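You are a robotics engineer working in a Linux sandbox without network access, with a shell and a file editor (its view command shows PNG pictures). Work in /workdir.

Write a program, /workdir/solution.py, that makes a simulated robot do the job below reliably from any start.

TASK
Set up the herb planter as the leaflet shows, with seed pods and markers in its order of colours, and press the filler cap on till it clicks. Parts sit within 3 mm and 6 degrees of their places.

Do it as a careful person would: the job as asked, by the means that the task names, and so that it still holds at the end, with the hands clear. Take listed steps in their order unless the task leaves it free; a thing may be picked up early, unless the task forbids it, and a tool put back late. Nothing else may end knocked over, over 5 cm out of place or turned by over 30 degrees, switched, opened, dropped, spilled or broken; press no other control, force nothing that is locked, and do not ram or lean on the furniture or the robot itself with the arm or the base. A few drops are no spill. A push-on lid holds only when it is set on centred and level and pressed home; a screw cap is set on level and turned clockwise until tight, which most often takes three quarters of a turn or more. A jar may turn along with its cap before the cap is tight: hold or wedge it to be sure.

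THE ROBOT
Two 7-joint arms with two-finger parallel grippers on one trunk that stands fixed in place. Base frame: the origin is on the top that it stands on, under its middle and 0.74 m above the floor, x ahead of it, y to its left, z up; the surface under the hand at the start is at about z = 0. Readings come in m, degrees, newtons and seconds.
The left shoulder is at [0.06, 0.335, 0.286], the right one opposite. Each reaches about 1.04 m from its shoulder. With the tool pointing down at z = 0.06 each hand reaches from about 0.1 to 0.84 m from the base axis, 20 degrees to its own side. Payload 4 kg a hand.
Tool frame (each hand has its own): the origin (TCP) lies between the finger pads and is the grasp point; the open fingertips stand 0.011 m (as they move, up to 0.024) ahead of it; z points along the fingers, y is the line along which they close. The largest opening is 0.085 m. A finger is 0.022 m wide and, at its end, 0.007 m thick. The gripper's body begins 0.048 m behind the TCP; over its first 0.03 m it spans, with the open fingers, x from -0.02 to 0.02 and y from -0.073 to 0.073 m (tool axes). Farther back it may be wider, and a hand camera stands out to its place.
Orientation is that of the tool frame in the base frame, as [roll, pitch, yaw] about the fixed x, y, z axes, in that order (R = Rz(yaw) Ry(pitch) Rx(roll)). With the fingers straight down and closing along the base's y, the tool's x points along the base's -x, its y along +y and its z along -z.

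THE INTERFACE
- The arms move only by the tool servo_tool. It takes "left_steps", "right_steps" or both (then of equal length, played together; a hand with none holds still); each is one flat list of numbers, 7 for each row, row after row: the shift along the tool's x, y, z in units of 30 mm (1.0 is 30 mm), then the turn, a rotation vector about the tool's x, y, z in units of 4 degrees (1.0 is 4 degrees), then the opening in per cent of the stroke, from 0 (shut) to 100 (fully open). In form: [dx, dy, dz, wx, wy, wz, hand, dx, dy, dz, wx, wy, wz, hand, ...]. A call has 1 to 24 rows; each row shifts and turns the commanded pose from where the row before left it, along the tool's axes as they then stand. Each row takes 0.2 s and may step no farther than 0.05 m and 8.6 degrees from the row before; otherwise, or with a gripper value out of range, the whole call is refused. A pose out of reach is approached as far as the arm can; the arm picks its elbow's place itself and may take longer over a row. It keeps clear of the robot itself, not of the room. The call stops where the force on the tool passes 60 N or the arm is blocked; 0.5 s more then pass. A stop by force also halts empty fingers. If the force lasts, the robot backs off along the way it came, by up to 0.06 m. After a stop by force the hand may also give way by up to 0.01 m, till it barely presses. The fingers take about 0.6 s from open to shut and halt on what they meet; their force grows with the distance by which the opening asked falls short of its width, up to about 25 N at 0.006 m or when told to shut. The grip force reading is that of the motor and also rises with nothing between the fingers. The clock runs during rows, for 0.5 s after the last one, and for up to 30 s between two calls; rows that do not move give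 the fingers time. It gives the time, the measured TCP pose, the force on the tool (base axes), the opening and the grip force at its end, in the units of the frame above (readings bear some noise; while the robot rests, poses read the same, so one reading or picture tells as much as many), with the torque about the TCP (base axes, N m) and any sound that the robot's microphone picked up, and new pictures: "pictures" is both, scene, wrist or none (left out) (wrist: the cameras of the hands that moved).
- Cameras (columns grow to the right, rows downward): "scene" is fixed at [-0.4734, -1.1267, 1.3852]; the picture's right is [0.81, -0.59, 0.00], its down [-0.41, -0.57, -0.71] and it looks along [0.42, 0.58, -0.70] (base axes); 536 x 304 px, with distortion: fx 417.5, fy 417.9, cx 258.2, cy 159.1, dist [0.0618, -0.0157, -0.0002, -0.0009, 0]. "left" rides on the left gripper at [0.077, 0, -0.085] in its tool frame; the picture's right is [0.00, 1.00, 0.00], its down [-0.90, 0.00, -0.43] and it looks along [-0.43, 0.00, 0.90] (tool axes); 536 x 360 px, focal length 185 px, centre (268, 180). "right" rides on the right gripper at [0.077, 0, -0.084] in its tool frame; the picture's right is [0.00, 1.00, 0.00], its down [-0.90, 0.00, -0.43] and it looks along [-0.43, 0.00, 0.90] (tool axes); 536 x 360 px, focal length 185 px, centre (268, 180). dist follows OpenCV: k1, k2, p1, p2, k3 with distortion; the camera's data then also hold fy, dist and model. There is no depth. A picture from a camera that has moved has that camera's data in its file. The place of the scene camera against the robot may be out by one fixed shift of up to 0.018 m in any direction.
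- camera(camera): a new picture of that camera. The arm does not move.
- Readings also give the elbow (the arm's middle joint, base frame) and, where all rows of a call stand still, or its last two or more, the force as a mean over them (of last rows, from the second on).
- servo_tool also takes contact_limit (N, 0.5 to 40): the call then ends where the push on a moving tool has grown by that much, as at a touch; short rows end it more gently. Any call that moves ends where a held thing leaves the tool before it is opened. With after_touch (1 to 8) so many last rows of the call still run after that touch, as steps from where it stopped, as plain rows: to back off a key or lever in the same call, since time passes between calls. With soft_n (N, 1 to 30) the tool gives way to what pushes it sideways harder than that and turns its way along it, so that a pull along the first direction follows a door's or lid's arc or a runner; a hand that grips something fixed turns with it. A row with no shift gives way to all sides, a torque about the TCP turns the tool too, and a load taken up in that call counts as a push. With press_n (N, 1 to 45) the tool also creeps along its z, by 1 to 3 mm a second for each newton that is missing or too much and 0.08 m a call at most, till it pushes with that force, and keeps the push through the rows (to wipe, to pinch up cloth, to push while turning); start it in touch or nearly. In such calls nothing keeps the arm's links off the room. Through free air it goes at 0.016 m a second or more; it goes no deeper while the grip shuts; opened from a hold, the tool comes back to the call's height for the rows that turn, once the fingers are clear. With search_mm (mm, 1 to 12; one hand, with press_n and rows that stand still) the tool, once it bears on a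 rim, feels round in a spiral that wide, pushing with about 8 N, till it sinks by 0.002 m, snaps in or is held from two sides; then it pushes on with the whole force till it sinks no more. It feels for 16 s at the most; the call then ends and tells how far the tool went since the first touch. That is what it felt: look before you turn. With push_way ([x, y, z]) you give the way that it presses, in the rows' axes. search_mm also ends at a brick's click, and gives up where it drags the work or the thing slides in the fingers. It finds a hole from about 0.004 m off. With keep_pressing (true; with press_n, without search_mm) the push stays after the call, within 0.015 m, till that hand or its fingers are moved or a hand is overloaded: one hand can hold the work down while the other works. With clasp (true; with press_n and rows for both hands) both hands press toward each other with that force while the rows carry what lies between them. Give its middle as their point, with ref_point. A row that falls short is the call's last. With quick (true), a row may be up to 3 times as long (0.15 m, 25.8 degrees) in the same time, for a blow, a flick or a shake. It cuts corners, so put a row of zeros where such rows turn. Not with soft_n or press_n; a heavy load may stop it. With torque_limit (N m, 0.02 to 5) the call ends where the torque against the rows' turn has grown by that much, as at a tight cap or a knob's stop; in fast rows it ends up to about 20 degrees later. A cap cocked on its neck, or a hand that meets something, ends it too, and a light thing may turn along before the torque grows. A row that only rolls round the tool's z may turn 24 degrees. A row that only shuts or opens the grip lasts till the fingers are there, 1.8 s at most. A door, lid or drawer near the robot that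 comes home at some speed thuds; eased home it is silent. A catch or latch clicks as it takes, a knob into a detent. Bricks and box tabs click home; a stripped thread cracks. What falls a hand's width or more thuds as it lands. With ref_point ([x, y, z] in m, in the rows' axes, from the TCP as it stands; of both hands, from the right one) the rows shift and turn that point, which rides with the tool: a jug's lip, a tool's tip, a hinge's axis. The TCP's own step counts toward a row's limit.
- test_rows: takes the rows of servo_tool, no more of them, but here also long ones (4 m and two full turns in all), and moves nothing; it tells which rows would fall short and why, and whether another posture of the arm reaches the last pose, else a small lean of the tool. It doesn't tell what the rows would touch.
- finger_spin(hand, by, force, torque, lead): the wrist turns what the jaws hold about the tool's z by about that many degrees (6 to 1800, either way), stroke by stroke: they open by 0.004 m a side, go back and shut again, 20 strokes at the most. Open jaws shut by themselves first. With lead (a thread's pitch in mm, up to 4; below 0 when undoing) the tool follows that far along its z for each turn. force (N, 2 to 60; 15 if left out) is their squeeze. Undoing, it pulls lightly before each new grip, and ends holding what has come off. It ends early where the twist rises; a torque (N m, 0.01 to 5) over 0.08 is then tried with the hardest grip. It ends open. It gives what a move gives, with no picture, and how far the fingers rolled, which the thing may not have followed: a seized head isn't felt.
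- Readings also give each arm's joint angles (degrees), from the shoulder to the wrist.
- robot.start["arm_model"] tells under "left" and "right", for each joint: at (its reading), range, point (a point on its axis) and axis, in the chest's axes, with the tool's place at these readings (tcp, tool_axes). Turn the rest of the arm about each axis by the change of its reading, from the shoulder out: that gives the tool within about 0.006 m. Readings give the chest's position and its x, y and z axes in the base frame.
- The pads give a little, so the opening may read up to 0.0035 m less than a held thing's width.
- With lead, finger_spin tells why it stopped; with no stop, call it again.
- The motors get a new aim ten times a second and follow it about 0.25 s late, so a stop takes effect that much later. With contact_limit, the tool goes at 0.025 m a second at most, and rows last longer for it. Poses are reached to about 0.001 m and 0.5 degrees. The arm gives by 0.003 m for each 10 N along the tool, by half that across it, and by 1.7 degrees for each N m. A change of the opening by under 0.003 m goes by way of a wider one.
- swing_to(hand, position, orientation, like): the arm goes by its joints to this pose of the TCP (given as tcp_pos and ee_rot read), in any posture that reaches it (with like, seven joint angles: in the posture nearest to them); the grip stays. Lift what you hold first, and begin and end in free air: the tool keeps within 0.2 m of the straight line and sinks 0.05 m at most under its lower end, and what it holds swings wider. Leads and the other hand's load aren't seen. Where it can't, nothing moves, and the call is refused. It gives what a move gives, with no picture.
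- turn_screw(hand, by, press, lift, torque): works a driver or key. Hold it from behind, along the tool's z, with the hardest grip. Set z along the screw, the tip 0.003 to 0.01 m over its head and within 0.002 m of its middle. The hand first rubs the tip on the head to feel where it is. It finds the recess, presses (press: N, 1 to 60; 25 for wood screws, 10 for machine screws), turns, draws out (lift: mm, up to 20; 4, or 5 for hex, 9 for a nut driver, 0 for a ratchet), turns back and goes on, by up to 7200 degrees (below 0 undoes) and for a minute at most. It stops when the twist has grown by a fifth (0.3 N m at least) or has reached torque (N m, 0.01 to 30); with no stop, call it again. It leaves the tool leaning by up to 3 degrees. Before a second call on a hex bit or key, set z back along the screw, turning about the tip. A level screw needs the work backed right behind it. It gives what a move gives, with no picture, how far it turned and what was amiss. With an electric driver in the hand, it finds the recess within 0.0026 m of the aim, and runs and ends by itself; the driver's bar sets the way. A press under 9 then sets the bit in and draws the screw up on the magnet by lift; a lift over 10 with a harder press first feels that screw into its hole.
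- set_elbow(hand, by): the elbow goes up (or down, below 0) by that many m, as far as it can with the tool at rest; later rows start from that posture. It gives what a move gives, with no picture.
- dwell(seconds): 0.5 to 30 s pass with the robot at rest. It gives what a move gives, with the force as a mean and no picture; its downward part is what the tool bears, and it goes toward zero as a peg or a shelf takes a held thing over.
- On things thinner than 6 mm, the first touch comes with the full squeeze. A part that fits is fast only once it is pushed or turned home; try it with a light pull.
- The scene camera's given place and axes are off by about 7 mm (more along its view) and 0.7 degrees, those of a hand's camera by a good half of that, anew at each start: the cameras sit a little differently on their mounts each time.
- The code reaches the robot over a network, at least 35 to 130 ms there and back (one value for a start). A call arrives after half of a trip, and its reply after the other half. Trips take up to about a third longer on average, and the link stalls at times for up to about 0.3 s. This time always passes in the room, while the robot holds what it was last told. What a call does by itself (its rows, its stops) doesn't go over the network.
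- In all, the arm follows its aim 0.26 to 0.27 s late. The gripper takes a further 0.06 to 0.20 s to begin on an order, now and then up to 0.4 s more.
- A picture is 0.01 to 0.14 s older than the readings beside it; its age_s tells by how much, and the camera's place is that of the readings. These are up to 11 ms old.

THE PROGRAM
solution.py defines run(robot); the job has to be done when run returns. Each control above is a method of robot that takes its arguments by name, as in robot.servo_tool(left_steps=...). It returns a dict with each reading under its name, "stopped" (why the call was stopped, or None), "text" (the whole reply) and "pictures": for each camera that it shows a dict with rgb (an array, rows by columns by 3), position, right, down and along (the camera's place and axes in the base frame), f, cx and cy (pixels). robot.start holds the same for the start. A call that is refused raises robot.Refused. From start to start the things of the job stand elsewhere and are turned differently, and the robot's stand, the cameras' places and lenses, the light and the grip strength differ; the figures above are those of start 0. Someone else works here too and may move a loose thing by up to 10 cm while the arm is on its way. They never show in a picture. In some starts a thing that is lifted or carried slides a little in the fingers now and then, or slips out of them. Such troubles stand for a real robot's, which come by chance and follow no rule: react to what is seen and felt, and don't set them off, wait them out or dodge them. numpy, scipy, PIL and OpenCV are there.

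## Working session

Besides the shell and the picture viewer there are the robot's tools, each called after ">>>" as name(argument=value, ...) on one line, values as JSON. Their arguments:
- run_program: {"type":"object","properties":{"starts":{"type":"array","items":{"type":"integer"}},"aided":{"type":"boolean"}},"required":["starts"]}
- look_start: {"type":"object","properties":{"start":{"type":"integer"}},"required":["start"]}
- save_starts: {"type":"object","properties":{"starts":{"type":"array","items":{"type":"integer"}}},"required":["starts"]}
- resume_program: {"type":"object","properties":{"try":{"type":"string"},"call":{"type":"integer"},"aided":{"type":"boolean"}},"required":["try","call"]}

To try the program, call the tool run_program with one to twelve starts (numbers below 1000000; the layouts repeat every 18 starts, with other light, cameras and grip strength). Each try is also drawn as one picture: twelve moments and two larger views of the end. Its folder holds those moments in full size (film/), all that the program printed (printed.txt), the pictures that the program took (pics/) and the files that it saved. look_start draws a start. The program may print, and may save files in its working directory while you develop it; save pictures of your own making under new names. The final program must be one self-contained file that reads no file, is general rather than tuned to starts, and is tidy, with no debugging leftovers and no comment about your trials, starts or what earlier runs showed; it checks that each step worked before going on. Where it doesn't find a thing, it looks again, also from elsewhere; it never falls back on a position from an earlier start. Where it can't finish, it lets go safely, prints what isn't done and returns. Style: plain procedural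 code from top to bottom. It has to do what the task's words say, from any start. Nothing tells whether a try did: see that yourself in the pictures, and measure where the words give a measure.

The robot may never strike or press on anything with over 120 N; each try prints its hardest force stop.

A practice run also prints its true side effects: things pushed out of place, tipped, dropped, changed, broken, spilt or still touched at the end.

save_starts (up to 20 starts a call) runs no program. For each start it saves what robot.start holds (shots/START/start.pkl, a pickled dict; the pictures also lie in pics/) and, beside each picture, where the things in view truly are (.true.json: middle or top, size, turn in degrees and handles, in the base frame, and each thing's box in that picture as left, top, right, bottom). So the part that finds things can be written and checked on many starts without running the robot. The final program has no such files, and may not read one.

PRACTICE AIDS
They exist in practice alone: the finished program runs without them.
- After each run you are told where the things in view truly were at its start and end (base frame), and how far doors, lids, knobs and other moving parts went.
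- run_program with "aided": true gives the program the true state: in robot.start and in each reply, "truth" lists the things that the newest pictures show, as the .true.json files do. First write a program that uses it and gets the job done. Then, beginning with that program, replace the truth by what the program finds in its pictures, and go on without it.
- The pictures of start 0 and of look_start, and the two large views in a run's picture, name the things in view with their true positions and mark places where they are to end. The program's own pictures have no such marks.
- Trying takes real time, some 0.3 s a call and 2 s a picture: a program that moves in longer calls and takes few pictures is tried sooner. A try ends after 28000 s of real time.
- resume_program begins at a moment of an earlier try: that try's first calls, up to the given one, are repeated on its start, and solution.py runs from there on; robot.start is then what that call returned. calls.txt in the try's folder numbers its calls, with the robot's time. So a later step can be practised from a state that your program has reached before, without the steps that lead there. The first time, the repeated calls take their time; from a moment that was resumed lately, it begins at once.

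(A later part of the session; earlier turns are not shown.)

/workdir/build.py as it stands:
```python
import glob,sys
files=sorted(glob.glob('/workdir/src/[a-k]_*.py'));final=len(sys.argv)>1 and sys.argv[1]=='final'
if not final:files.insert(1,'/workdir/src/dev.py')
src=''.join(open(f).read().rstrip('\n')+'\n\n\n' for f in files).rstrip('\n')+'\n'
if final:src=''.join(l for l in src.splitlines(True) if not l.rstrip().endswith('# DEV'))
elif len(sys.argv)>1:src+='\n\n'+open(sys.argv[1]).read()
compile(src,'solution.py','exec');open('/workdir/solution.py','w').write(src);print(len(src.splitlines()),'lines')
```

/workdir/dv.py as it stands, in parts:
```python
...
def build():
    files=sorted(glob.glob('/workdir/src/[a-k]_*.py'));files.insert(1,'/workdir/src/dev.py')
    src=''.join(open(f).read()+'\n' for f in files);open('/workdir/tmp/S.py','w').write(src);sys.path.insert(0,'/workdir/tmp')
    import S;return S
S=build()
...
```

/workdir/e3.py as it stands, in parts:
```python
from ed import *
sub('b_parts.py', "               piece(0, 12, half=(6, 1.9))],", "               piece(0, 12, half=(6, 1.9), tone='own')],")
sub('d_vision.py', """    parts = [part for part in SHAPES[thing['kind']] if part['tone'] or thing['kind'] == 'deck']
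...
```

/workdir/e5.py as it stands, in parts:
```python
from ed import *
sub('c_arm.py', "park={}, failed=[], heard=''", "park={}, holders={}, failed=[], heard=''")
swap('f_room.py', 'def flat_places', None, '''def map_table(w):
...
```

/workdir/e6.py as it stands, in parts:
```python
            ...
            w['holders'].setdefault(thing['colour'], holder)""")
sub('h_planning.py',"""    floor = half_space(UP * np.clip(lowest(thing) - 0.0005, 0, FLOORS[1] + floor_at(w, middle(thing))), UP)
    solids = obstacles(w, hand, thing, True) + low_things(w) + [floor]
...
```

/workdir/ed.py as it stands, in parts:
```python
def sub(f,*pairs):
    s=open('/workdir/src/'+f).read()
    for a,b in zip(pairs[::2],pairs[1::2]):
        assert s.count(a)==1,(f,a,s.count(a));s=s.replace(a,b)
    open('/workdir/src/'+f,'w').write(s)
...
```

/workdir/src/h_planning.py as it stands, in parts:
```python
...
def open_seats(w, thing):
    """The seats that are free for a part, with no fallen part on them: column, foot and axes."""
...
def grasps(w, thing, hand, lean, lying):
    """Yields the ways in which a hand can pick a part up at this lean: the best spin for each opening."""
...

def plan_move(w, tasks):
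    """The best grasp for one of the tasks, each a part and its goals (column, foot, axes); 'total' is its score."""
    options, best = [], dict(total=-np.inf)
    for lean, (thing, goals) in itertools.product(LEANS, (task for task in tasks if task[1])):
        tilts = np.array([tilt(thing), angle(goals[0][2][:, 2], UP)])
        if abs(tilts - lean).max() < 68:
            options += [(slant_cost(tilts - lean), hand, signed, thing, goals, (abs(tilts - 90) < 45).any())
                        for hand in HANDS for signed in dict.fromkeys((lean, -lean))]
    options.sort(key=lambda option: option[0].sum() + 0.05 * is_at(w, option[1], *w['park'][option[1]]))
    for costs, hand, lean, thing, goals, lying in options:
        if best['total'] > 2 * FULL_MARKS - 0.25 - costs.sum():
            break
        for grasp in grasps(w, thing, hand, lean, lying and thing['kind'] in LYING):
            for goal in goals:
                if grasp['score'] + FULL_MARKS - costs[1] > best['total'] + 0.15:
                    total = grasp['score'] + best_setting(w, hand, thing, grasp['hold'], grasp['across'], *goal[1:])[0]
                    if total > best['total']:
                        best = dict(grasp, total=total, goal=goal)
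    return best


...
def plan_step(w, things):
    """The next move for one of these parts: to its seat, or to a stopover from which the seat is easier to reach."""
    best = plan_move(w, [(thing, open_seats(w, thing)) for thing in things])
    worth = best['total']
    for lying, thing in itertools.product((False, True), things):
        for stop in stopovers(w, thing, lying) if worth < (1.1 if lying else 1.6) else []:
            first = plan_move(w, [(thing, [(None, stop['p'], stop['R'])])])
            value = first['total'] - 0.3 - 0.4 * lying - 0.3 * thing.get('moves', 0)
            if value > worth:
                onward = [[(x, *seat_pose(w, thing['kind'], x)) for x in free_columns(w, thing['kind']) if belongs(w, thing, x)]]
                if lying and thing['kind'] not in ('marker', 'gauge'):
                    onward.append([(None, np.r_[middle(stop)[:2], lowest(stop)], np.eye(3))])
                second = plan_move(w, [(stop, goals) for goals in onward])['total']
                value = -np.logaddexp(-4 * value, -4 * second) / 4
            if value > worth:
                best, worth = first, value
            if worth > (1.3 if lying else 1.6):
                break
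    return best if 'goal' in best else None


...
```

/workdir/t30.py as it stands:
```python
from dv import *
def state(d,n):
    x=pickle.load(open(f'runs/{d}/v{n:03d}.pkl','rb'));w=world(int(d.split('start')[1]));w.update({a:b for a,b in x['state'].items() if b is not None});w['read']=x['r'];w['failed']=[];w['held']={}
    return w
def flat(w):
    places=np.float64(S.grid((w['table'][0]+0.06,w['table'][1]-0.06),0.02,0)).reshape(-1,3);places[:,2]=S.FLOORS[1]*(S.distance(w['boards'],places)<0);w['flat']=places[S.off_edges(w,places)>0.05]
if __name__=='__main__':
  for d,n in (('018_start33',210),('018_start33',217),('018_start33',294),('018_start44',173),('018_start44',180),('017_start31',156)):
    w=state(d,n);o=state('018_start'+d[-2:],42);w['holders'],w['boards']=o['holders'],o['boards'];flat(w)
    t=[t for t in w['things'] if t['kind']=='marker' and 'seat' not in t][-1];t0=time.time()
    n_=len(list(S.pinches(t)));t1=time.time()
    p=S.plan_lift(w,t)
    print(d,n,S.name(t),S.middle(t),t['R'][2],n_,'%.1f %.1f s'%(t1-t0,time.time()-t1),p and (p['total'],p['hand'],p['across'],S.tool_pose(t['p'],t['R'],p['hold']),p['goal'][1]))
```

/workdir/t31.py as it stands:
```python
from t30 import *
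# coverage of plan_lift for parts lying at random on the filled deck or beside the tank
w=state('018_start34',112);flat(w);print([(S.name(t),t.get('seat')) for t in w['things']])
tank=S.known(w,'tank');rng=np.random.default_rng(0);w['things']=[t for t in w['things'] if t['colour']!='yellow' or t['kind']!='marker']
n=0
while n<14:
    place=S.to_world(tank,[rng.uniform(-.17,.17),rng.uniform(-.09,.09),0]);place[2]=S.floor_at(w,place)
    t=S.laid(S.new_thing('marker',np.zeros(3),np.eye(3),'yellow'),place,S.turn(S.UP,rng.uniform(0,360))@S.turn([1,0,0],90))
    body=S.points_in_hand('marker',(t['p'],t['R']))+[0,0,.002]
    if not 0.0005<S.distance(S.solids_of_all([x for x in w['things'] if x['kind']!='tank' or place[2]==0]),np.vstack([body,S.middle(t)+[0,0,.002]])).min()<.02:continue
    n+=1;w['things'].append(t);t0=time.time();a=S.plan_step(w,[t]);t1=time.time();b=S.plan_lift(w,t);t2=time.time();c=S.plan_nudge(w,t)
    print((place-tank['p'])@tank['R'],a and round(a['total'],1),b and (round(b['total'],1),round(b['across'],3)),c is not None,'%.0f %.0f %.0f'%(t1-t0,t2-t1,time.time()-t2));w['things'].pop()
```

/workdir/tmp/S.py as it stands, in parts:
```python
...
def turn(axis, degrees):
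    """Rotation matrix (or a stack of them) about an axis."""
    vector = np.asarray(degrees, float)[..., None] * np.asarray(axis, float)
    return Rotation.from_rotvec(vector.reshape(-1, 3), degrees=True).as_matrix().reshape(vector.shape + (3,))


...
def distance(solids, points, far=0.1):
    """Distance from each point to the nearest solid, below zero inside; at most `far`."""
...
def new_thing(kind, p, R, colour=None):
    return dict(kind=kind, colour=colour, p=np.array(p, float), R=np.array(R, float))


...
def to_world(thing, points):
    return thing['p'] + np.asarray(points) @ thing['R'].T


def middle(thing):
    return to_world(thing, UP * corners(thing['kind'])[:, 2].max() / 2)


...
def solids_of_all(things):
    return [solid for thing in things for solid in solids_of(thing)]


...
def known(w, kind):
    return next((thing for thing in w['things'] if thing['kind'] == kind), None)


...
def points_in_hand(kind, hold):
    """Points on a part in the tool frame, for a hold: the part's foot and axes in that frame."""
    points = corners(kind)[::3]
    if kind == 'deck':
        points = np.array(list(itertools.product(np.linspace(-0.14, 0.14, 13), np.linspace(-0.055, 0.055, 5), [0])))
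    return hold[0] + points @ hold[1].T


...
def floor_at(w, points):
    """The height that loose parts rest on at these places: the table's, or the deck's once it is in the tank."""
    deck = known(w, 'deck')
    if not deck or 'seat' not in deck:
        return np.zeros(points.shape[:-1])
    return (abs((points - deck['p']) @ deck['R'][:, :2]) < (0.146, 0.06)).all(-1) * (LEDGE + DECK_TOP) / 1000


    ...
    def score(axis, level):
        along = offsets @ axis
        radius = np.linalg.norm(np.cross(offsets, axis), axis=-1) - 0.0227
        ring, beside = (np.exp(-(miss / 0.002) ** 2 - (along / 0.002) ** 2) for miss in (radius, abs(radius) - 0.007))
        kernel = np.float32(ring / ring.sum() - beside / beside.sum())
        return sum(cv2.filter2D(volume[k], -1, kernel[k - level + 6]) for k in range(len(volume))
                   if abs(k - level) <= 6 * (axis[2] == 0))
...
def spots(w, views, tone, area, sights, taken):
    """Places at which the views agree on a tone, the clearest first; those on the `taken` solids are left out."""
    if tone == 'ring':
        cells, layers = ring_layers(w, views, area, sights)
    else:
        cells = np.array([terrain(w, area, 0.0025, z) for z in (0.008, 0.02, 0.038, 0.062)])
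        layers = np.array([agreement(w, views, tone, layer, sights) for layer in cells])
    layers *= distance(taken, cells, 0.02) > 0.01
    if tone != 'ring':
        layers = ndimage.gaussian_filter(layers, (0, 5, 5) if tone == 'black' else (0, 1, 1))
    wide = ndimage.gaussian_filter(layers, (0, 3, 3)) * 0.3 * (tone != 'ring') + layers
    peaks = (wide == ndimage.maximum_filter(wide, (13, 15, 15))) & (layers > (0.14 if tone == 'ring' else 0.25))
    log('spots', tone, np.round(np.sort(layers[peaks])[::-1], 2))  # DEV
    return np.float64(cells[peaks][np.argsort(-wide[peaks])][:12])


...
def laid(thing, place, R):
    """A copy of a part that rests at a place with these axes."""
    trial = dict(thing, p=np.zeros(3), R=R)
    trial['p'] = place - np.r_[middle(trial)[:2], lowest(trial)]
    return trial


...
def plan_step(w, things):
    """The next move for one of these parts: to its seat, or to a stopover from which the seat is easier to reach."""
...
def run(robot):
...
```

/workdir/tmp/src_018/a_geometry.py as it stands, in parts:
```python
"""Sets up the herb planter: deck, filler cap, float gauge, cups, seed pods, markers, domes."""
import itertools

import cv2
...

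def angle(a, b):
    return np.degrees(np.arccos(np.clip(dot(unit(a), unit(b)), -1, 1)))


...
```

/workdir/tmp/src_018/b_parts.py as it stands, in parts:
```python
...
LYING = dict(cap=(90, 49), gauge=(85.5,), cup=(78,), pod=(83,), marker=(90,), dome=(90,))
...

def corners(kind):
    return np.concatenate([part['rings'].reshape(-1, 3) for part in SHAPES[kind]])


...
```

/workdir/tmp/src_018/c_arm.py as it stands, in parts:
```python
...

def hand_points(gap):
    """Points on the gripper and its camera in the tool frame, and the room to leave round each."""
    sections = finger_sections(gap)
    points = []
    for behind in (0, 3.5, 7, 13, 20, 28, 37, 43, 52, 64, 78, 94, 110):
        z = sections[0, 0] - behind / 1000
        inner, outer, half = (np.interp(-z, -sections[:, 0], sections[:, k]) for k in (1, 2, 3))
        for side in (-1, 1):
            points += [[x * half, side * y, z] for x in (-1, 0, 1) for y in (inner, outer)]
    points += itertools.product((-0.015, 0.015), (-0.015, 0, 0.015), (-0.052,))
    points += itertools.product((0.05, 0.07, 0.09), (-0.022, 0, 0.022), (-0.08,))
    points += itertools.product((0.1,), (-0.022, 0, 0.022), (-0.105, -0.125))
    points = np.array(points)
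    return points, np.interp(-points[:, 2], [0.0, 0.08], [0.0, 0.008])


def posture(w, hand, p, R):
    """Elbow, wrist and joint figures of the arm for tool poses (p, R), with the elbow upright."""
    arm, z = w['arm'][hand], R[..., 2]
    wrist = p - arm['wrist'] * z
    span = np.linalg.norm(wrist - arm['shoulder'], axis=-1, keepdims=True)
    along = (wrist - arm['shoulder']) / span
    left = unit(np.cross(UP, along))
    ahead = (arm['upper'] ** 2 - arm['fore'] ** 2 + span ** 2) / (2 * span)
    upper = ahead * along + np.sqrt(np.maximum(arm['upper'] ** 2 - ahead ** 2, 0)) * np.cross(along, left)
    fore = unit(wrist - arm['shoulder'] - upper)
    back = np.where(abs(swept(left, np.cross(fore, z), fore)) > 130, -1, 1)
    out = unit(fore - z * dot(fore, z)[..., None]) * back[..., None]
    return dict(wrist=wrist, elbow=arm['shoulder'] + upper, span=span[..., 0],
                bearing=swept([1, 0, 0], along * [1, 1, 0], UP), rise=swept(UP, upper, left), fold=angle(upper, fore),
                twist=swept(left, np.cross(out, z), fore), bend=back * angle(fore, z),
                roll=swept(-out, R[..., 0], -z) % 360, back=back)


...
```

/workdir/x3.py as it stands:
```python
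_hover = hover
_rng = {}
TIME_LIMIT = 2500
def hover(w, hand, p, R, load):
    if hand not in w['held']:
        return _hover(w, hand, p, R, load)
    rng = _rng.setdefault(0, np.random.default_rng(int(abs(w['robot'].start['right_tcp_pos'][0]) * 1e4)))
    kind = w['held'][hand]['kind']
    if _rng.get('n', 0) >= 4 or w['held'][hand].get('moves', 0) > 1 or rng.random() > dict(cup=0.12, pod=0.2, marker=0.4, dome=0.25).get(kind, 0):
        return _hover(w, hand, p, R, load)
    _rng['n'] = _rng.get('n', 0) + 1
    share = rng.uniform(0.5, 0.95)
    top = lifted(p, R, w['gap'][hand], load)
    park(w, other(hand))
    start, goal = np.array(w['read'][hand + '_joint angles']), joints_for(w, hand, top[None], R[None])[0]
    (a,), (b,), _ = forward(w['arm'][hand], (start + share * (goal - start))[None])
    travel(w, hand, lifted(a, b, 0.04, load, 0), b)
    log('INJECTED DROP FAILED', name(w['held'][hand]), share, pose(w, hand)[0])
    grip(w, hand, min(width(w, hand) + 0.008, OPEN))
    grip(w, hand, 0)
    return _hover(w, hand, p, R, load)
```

```bash
cd /workdir; (OMP_NUM_THREADS=1 timeout 200 python -u t31.py > tmp/o31.txt 2>&1; sed 's/np.float64//g' tmp/o31.txt | tail -40)
```

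```text
[('tank', None), ('deck', -108), ('green pod', -108), ('green marker', -108), ('purple marker', -42), ('purple pod', -42), ('yellow pod', 42), ('yellow marker', None), ('red pod', 108), ('red marker', None), ('cap', -108), ('gauge', -108), ('cup', -108), ('cup', -42), ('cup', 42), ('dome', None), ('dome', None), ('dome', None), ('dome', None), ('cup', 108)]
[ 0.1215 -0.084  -0.    ] 1.5 ((0.7), (0.033)) True 115 3 5
```

```bash
cd /workdir && cat > t32.py <<'E'
from t30 import *
import cProfile,pstats
w=state('018_start34',112);flat(w);tank=S.known(w,'tank');rng=np.random.default_rng(0);w['things']=[t for t in w['things'] if t['colour']!='yellow' or t['kind']!='marker']
while 1:
    place=S.to_world(tank,[rng.uniform(-.17,.17),rng.uniform(-.09,.09),0]);place[2]=S.floor_at(w,place)
    t=S.laid(S.new_thing('marker',np.zeros(3),np.eye(3),'yellow'),place,S.turn(S.UP,rng.uniform(0,360))@S.turn([1,0,0],90))
    body=S.points_in_hand('marker',(t['p'],t['R']))+[0,0,.002]
    if 0.0005<S.distance(S.solids_of_all([x for x in w['things'] if x['kind']!='tank' or place[2]==0]),np.vstack([body,S.middle(t)+[0,0,.002]])).min()<.02:break
w['things'].append(t)
cProfile.run('a=S.plan_step(w,[t])','tmp/prof');print(a['total'],a['goal'],a['lean']);pstats.Stats('tmp/prof').sort_stats('cumtime').print_stats(22)
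E
OMP_NUM_THREADS=1 timeout 400 python -u t32.py 2>&1 | tail -36 | cut -c1-150
```

```text
1.4966828636623042 (None, array([0.4847, 0.3369, 0.0019]), array([[ 0.9995,  0.    , -0.033 ],
       [-0.033 ,  0.    , -0.9995],
       [ 0.    ,  1.    ,  0.    ]])) 80
Tue Dec 22 07:22:43 2026    tmp/prof

         50282300 function calls (50282292 primitive calls) in 158.741 seconds

   Ordered by: cumulative time
   List reduced from 233 to 22 due to restriction <22>

   ncalls  tottime  percall  cumtime  percall filename:lineno(function)
        1    0.000    0.000  158.741  158.741 {built-in method builtins.exec}
        1    0.000    0.000  158.740  158.740 <string>:1(<module>)
        1    0.002    0.002  158.740  158.740 /workdir/tmp/S.py:1596(plan_step)
       47    0.142    0.003  158.616    3.375 /workdir/tmp/S.py:1545(plan_move)
     2112    0.564    0.000  147.446    0.070 /workdir/tmp/S.py:1520(grasps)
    14607    2.007    0.000  138.668    0.009 /workdir/tmp/S.py:1488(rate)
    35179    5.774    0.000   69.098    0.002 /workdir/tmp/S.py:330(posture)
    29214    1.660    0.000   60.192    0.002 /workdir/tmp/S.py:348(ease)
     3874    1.181    0.000   56.109    0.014 /workdir/tmp/S.py:377(clearance)
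    16025   28.308    0.002   39.414    0.002 /workdir/tmp/S.py:67(distance)
   175895    2.079    0.000   30.666    0.000 /workdir/tmp/S.py:29(swept)
    18481    4.836    0.000   19.338    0.001 /workdir/tmp/S.py:314(hand_points)
    14607    0.735    0.000   16.750    0.001 /workdir/tmp/S.py:1478(lifted)
   961012    4.065    0.000   10.611    0.000 /workdir/tmp/S.py:320(<genexpr>)
   100773    1.262    0.000   10.374    0.000 /workdir/tmp/S.py:25(angle)
  2317753   10.301    0.000   10.301    0.000 {method 'reduce' of 'numpy.ufunc' objects}
      303    0.027    0.000   10.292    0.034 /workdir/tmp/S.py:1505(best_setting)
   335259    3.428    0.000    9.998    0.000 /workdir/tmp/S.py:17(unit)
     1788    0.048    0.000    9.160    0.005 /workdir/tmp/S.py:1514(surroundings)
```

```bash
cd /workdir && cat > e8.py <<'E'
from ed import *
import glob
for f in glob.glob('src/[a-k]_*.py'):
    s=open(f).read();open(f,'w').write(s.replace('np.cross(','cross('))
sub('a_geometry.py',"import itertools\n","import functools\nimport itertools\n","""def angle(a, b):""","""def cross(a, b):
    a, b, after, before = np.asarray(a), np.asarray(b), [1, 2, 0], [2, 0, 1]
    return a.take(after, -1) * b.take(before, -1) - a.take(before, -1) * b.take(after, -1)


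def angle(a, b):""")
sub('c_arm.py',"def hand_points(gap):","@functools.lru_cache\ndef hand_points(gap):")
sub('b_parts.py',"def corners(kind):","@functools.lru_cache\ndef corners(kind):")
sub('h_planning.py','''def plan_move(w, tasks):
    """The best grasp for one of the tasks, each a part and its goals (column, foot, axes); 'total' is its score."""''',
'''def plan_move(w, tasks, tried):
    """The best grasp for one of the tasks, each a part and its goals (column, foot, axes); 'total' is its score.

    `tried` keeps the grasps that have been worked out for these parts.
    """''',
"""        for grasp in grasps(w, thing, hand, lean, lying and thing['kind'] in LYING):
""","""        key = id(thing), hand, lean, lying and thing['kind'] in LYING
        if key not in tried:
            tried[key] = list(grasps(w, thing, *key[1:]))
        for grasp in tried[key]:
""","""    best = plan_move(w, [(thing, open_seats(w, thing)) for thing in things])
""","""    tried = {}
    best = plan_move(w, [(thing, open_seats(w, thing)) for thing in things], tried)
""","[(None, stop['p'], stop['R'])])])","[(None, stop['p'], stop['R'])])], tried)",
"for goals in onward])['total']","for goals in onward], {})['total']")
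E
python e8.py; OMP_NUM_THREADS=1 timeout 400 python -u t32.py 2>&1 | head -22 | cut -c1-150
```

```text
1.4966828636623042 (None, array([0.4847, 0.3369, 0.0019]), array([[ 0.9995,  0.    , -0.033 ],
       [-0.033 ,  0.    , -0.9995],
       [ 0.    ,  1.    ,  0.    ]])) 80
Tue Dec 22 07:23:34 2026    tmp/prof

         5822847 function calls (5822839 primitive calls) in 31.698 seconds

   Ordered by: cumulative time
   List reduced from 226 to 22 due to restriction <22>

   ncalls  tottime  percall  cumtime  percall filename:lineno(function)
        1    0.000    0.000   31.698   31.698 {built-in method builtins.exec}
        1    0.000    0.000   31.697   31.697 <string>:1(<module>)
        1    0.003    0.003   31.697   31.697 /workdir/tmp/S.py:1610(plan_step)
       47    0.075    0.002   31.558    0.671 /workdir/tmp/S.py:1553(plan_move)
     3279    0.467    0.000   27.357    0.008 /workdir/tmp/S.py:1496(rate)
      522    0.105    0.000   23.238    0.045 /workdir/tmp/S.py:1528(grasps)
     1676    0.473    0.000   19.613    0.012 /workdir/tmp/S.py:385(clearance)
     7001   11.846    0.002   16.692    0.002 /workdir/tmp/S.py:73(distance)
     8909    1.269    0.000    7.618    0.001 /workdir/tmp/S.py:338(posture)
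      303    0.027    0.000    7.495    0.025 /workdir/tmp/S.py:1513(best_setting)
     6558    0.372    0.000    6.158    0.001 /workdir/tmp/S.py:356(ease)
```

```bash
cd /workdir && grep -c 'np.cross' src/[a-k]_*.py | tr '\n' ' ' && grep -n 'def plan_lift\|def dislodge\|TIME_LIMIT\|def cross\|lru_cache' src/*.py && python build.py x3.py && (OMP_NUM_THREADS=1 timeout 280 python -u t30.py 2>&1 | grep start | cut -c1-200)
```

```text
src/a_geometry.py:0 src/b_parts.py:0 src/c_arm.py:0 src/d_vision.py:0 src/e_finding.py:0 src/f_room.py:0 src/g_looking.py:0 src/h_planning.py:0 src/i_handling.py:0 src/k_job.py:0 src/a_geometry.py:26:def cross(a, b):
src/b_parts.py:67:@functools.lru_cache
src/c_arm.py:57:@functools.lru_cache
src/h_planning.py:215:def plan_lift(w, thing):
src/k_job.py:4:TIME_LIMIT = 4500
src/k_job.py:70:def dislodge(w, thing, lift):
src/k_job.py:90:        if is_done(w, kind) or in_vain > 7 or w['read']['t'] > TIME_LIMIT:
2082 lines
018_start33 210 yellow marker [ 0.2952 -0.0851  0.0794] [-0.8668  0.4987 -0.    ] 446 0.9 2.0 s (np.float64(1.2184028334299462), 'left', np.float64(0.02357638844351423), (array([ 0.2952, -0.0746,  0.1
018_start33 217 yellow marker [ 0.2932 -0.0789  0.0783] [-0.7883  0.6152  0.    ] 440 0.9 2.3 s (np.float64(1.7303300292052641), 'left', np.float64(0.0442412311137207), (array([ 0.2877, -0.0765,  0.09
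018_start33 294 yellow marker [ 0.2887 -0.0651  0.0687] [-0.1258  0.9921 -0.    ] 1450 1.4 4.3 s None
018_start44 173 green marker [0.3361 0.1777 0.0166] [-0.4386  0.8987  0.    ] 782 1.0 2.6 s (np.float64(1.8879419619902646), 'right', np.float64(0.044756212833295554), (array([0.3366, 0.1774, 0.0362])
018_start44 180 green marker [0.3423 0.1701 0.016 ] [-0.4012  0.916   0.    ] 894 1.1 2.8 s (np.float64(1.88), 'right', np.float64(0.04493344110069422), (array([0.3432, 0.1692, 0.0397]), array([[ 0.70
017_start31 156 green marker [0.4357 0.4448 0.006 ] [0.2673 0.9636 0.    ] 1124 1.2 1.9 s (np.float64(1.1230297110548557), 'left', np.float64(0.04614107113492388), (array([0.4344, 0.4508, 0.0251]), ar
```

```bash
cd /workdir && cat t6.py | head -30; (OMP_NUM_THREADS=1 timeout 250 python -u t6.py 3 2>&1 | grep -v spot | tail -5 | cut -c1-400)
```

```text
from dv import *
quiet=len(sys.argv)>2
if quiet:S.log=lambda *a:None
for k in map(int,sys.argv[1:]):
    w=loadcal(k);tank=w['things'][0];V=w['views'];t0=time.time()
    L=S.find_leaflet(w,V,tank);B=S.find_bounds(w,V,tank);S.furnish(w,L,B);t1=time.time()
    S.find_parts(w,V,w['table']);T=truth(V);bad=[];err=[]
    for t in T:
        if t['kind']=='deck':continue
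        c=[(np.linalg.norm(S.middle(x)-t['c']),i) for i,x in enumerate(w['things']) if S.name(x)==S.name(t)]
        d,i=min(c,default=(1,0));x=w['things'][i];err.append(d)
        if d>0.0025 or abs(S.tilt(x)-t['tilt'])>5:bad.append((S.name(t),t['c'].tolist(),t['tilt'],np.round((S.middle(x)-t['c'])*1000,1).tolist(),round(S.tilt(x))))
    print(k,'t %.0f %.0f'%(t1-t0,time.time()-t1),np.round(np.array(B)-tank['p'][[0,1,1]],3),'med %.1f'%(np.median(err)*1000),'missing',S.missing(w),'low',[(S.name(x),round(float(x['sure']),2)) for x in w['things'][2:] if x['sure']<0.7],bad)
    pickle.dump({k_:w[k_] for k_ in('mount','things','room','leaflet','table')},open(f'tmp/world{k}.pkl','wb'))
bounds [0.21, 0.16, 0.35]
3 t 5 34 [ 0.378  0.632 -0.632] med 0.7 missing [] low [('yellow marker', 0.6), ('dome', 0.67), ('dome', 0.65), ('dome', 0.63)] []
```

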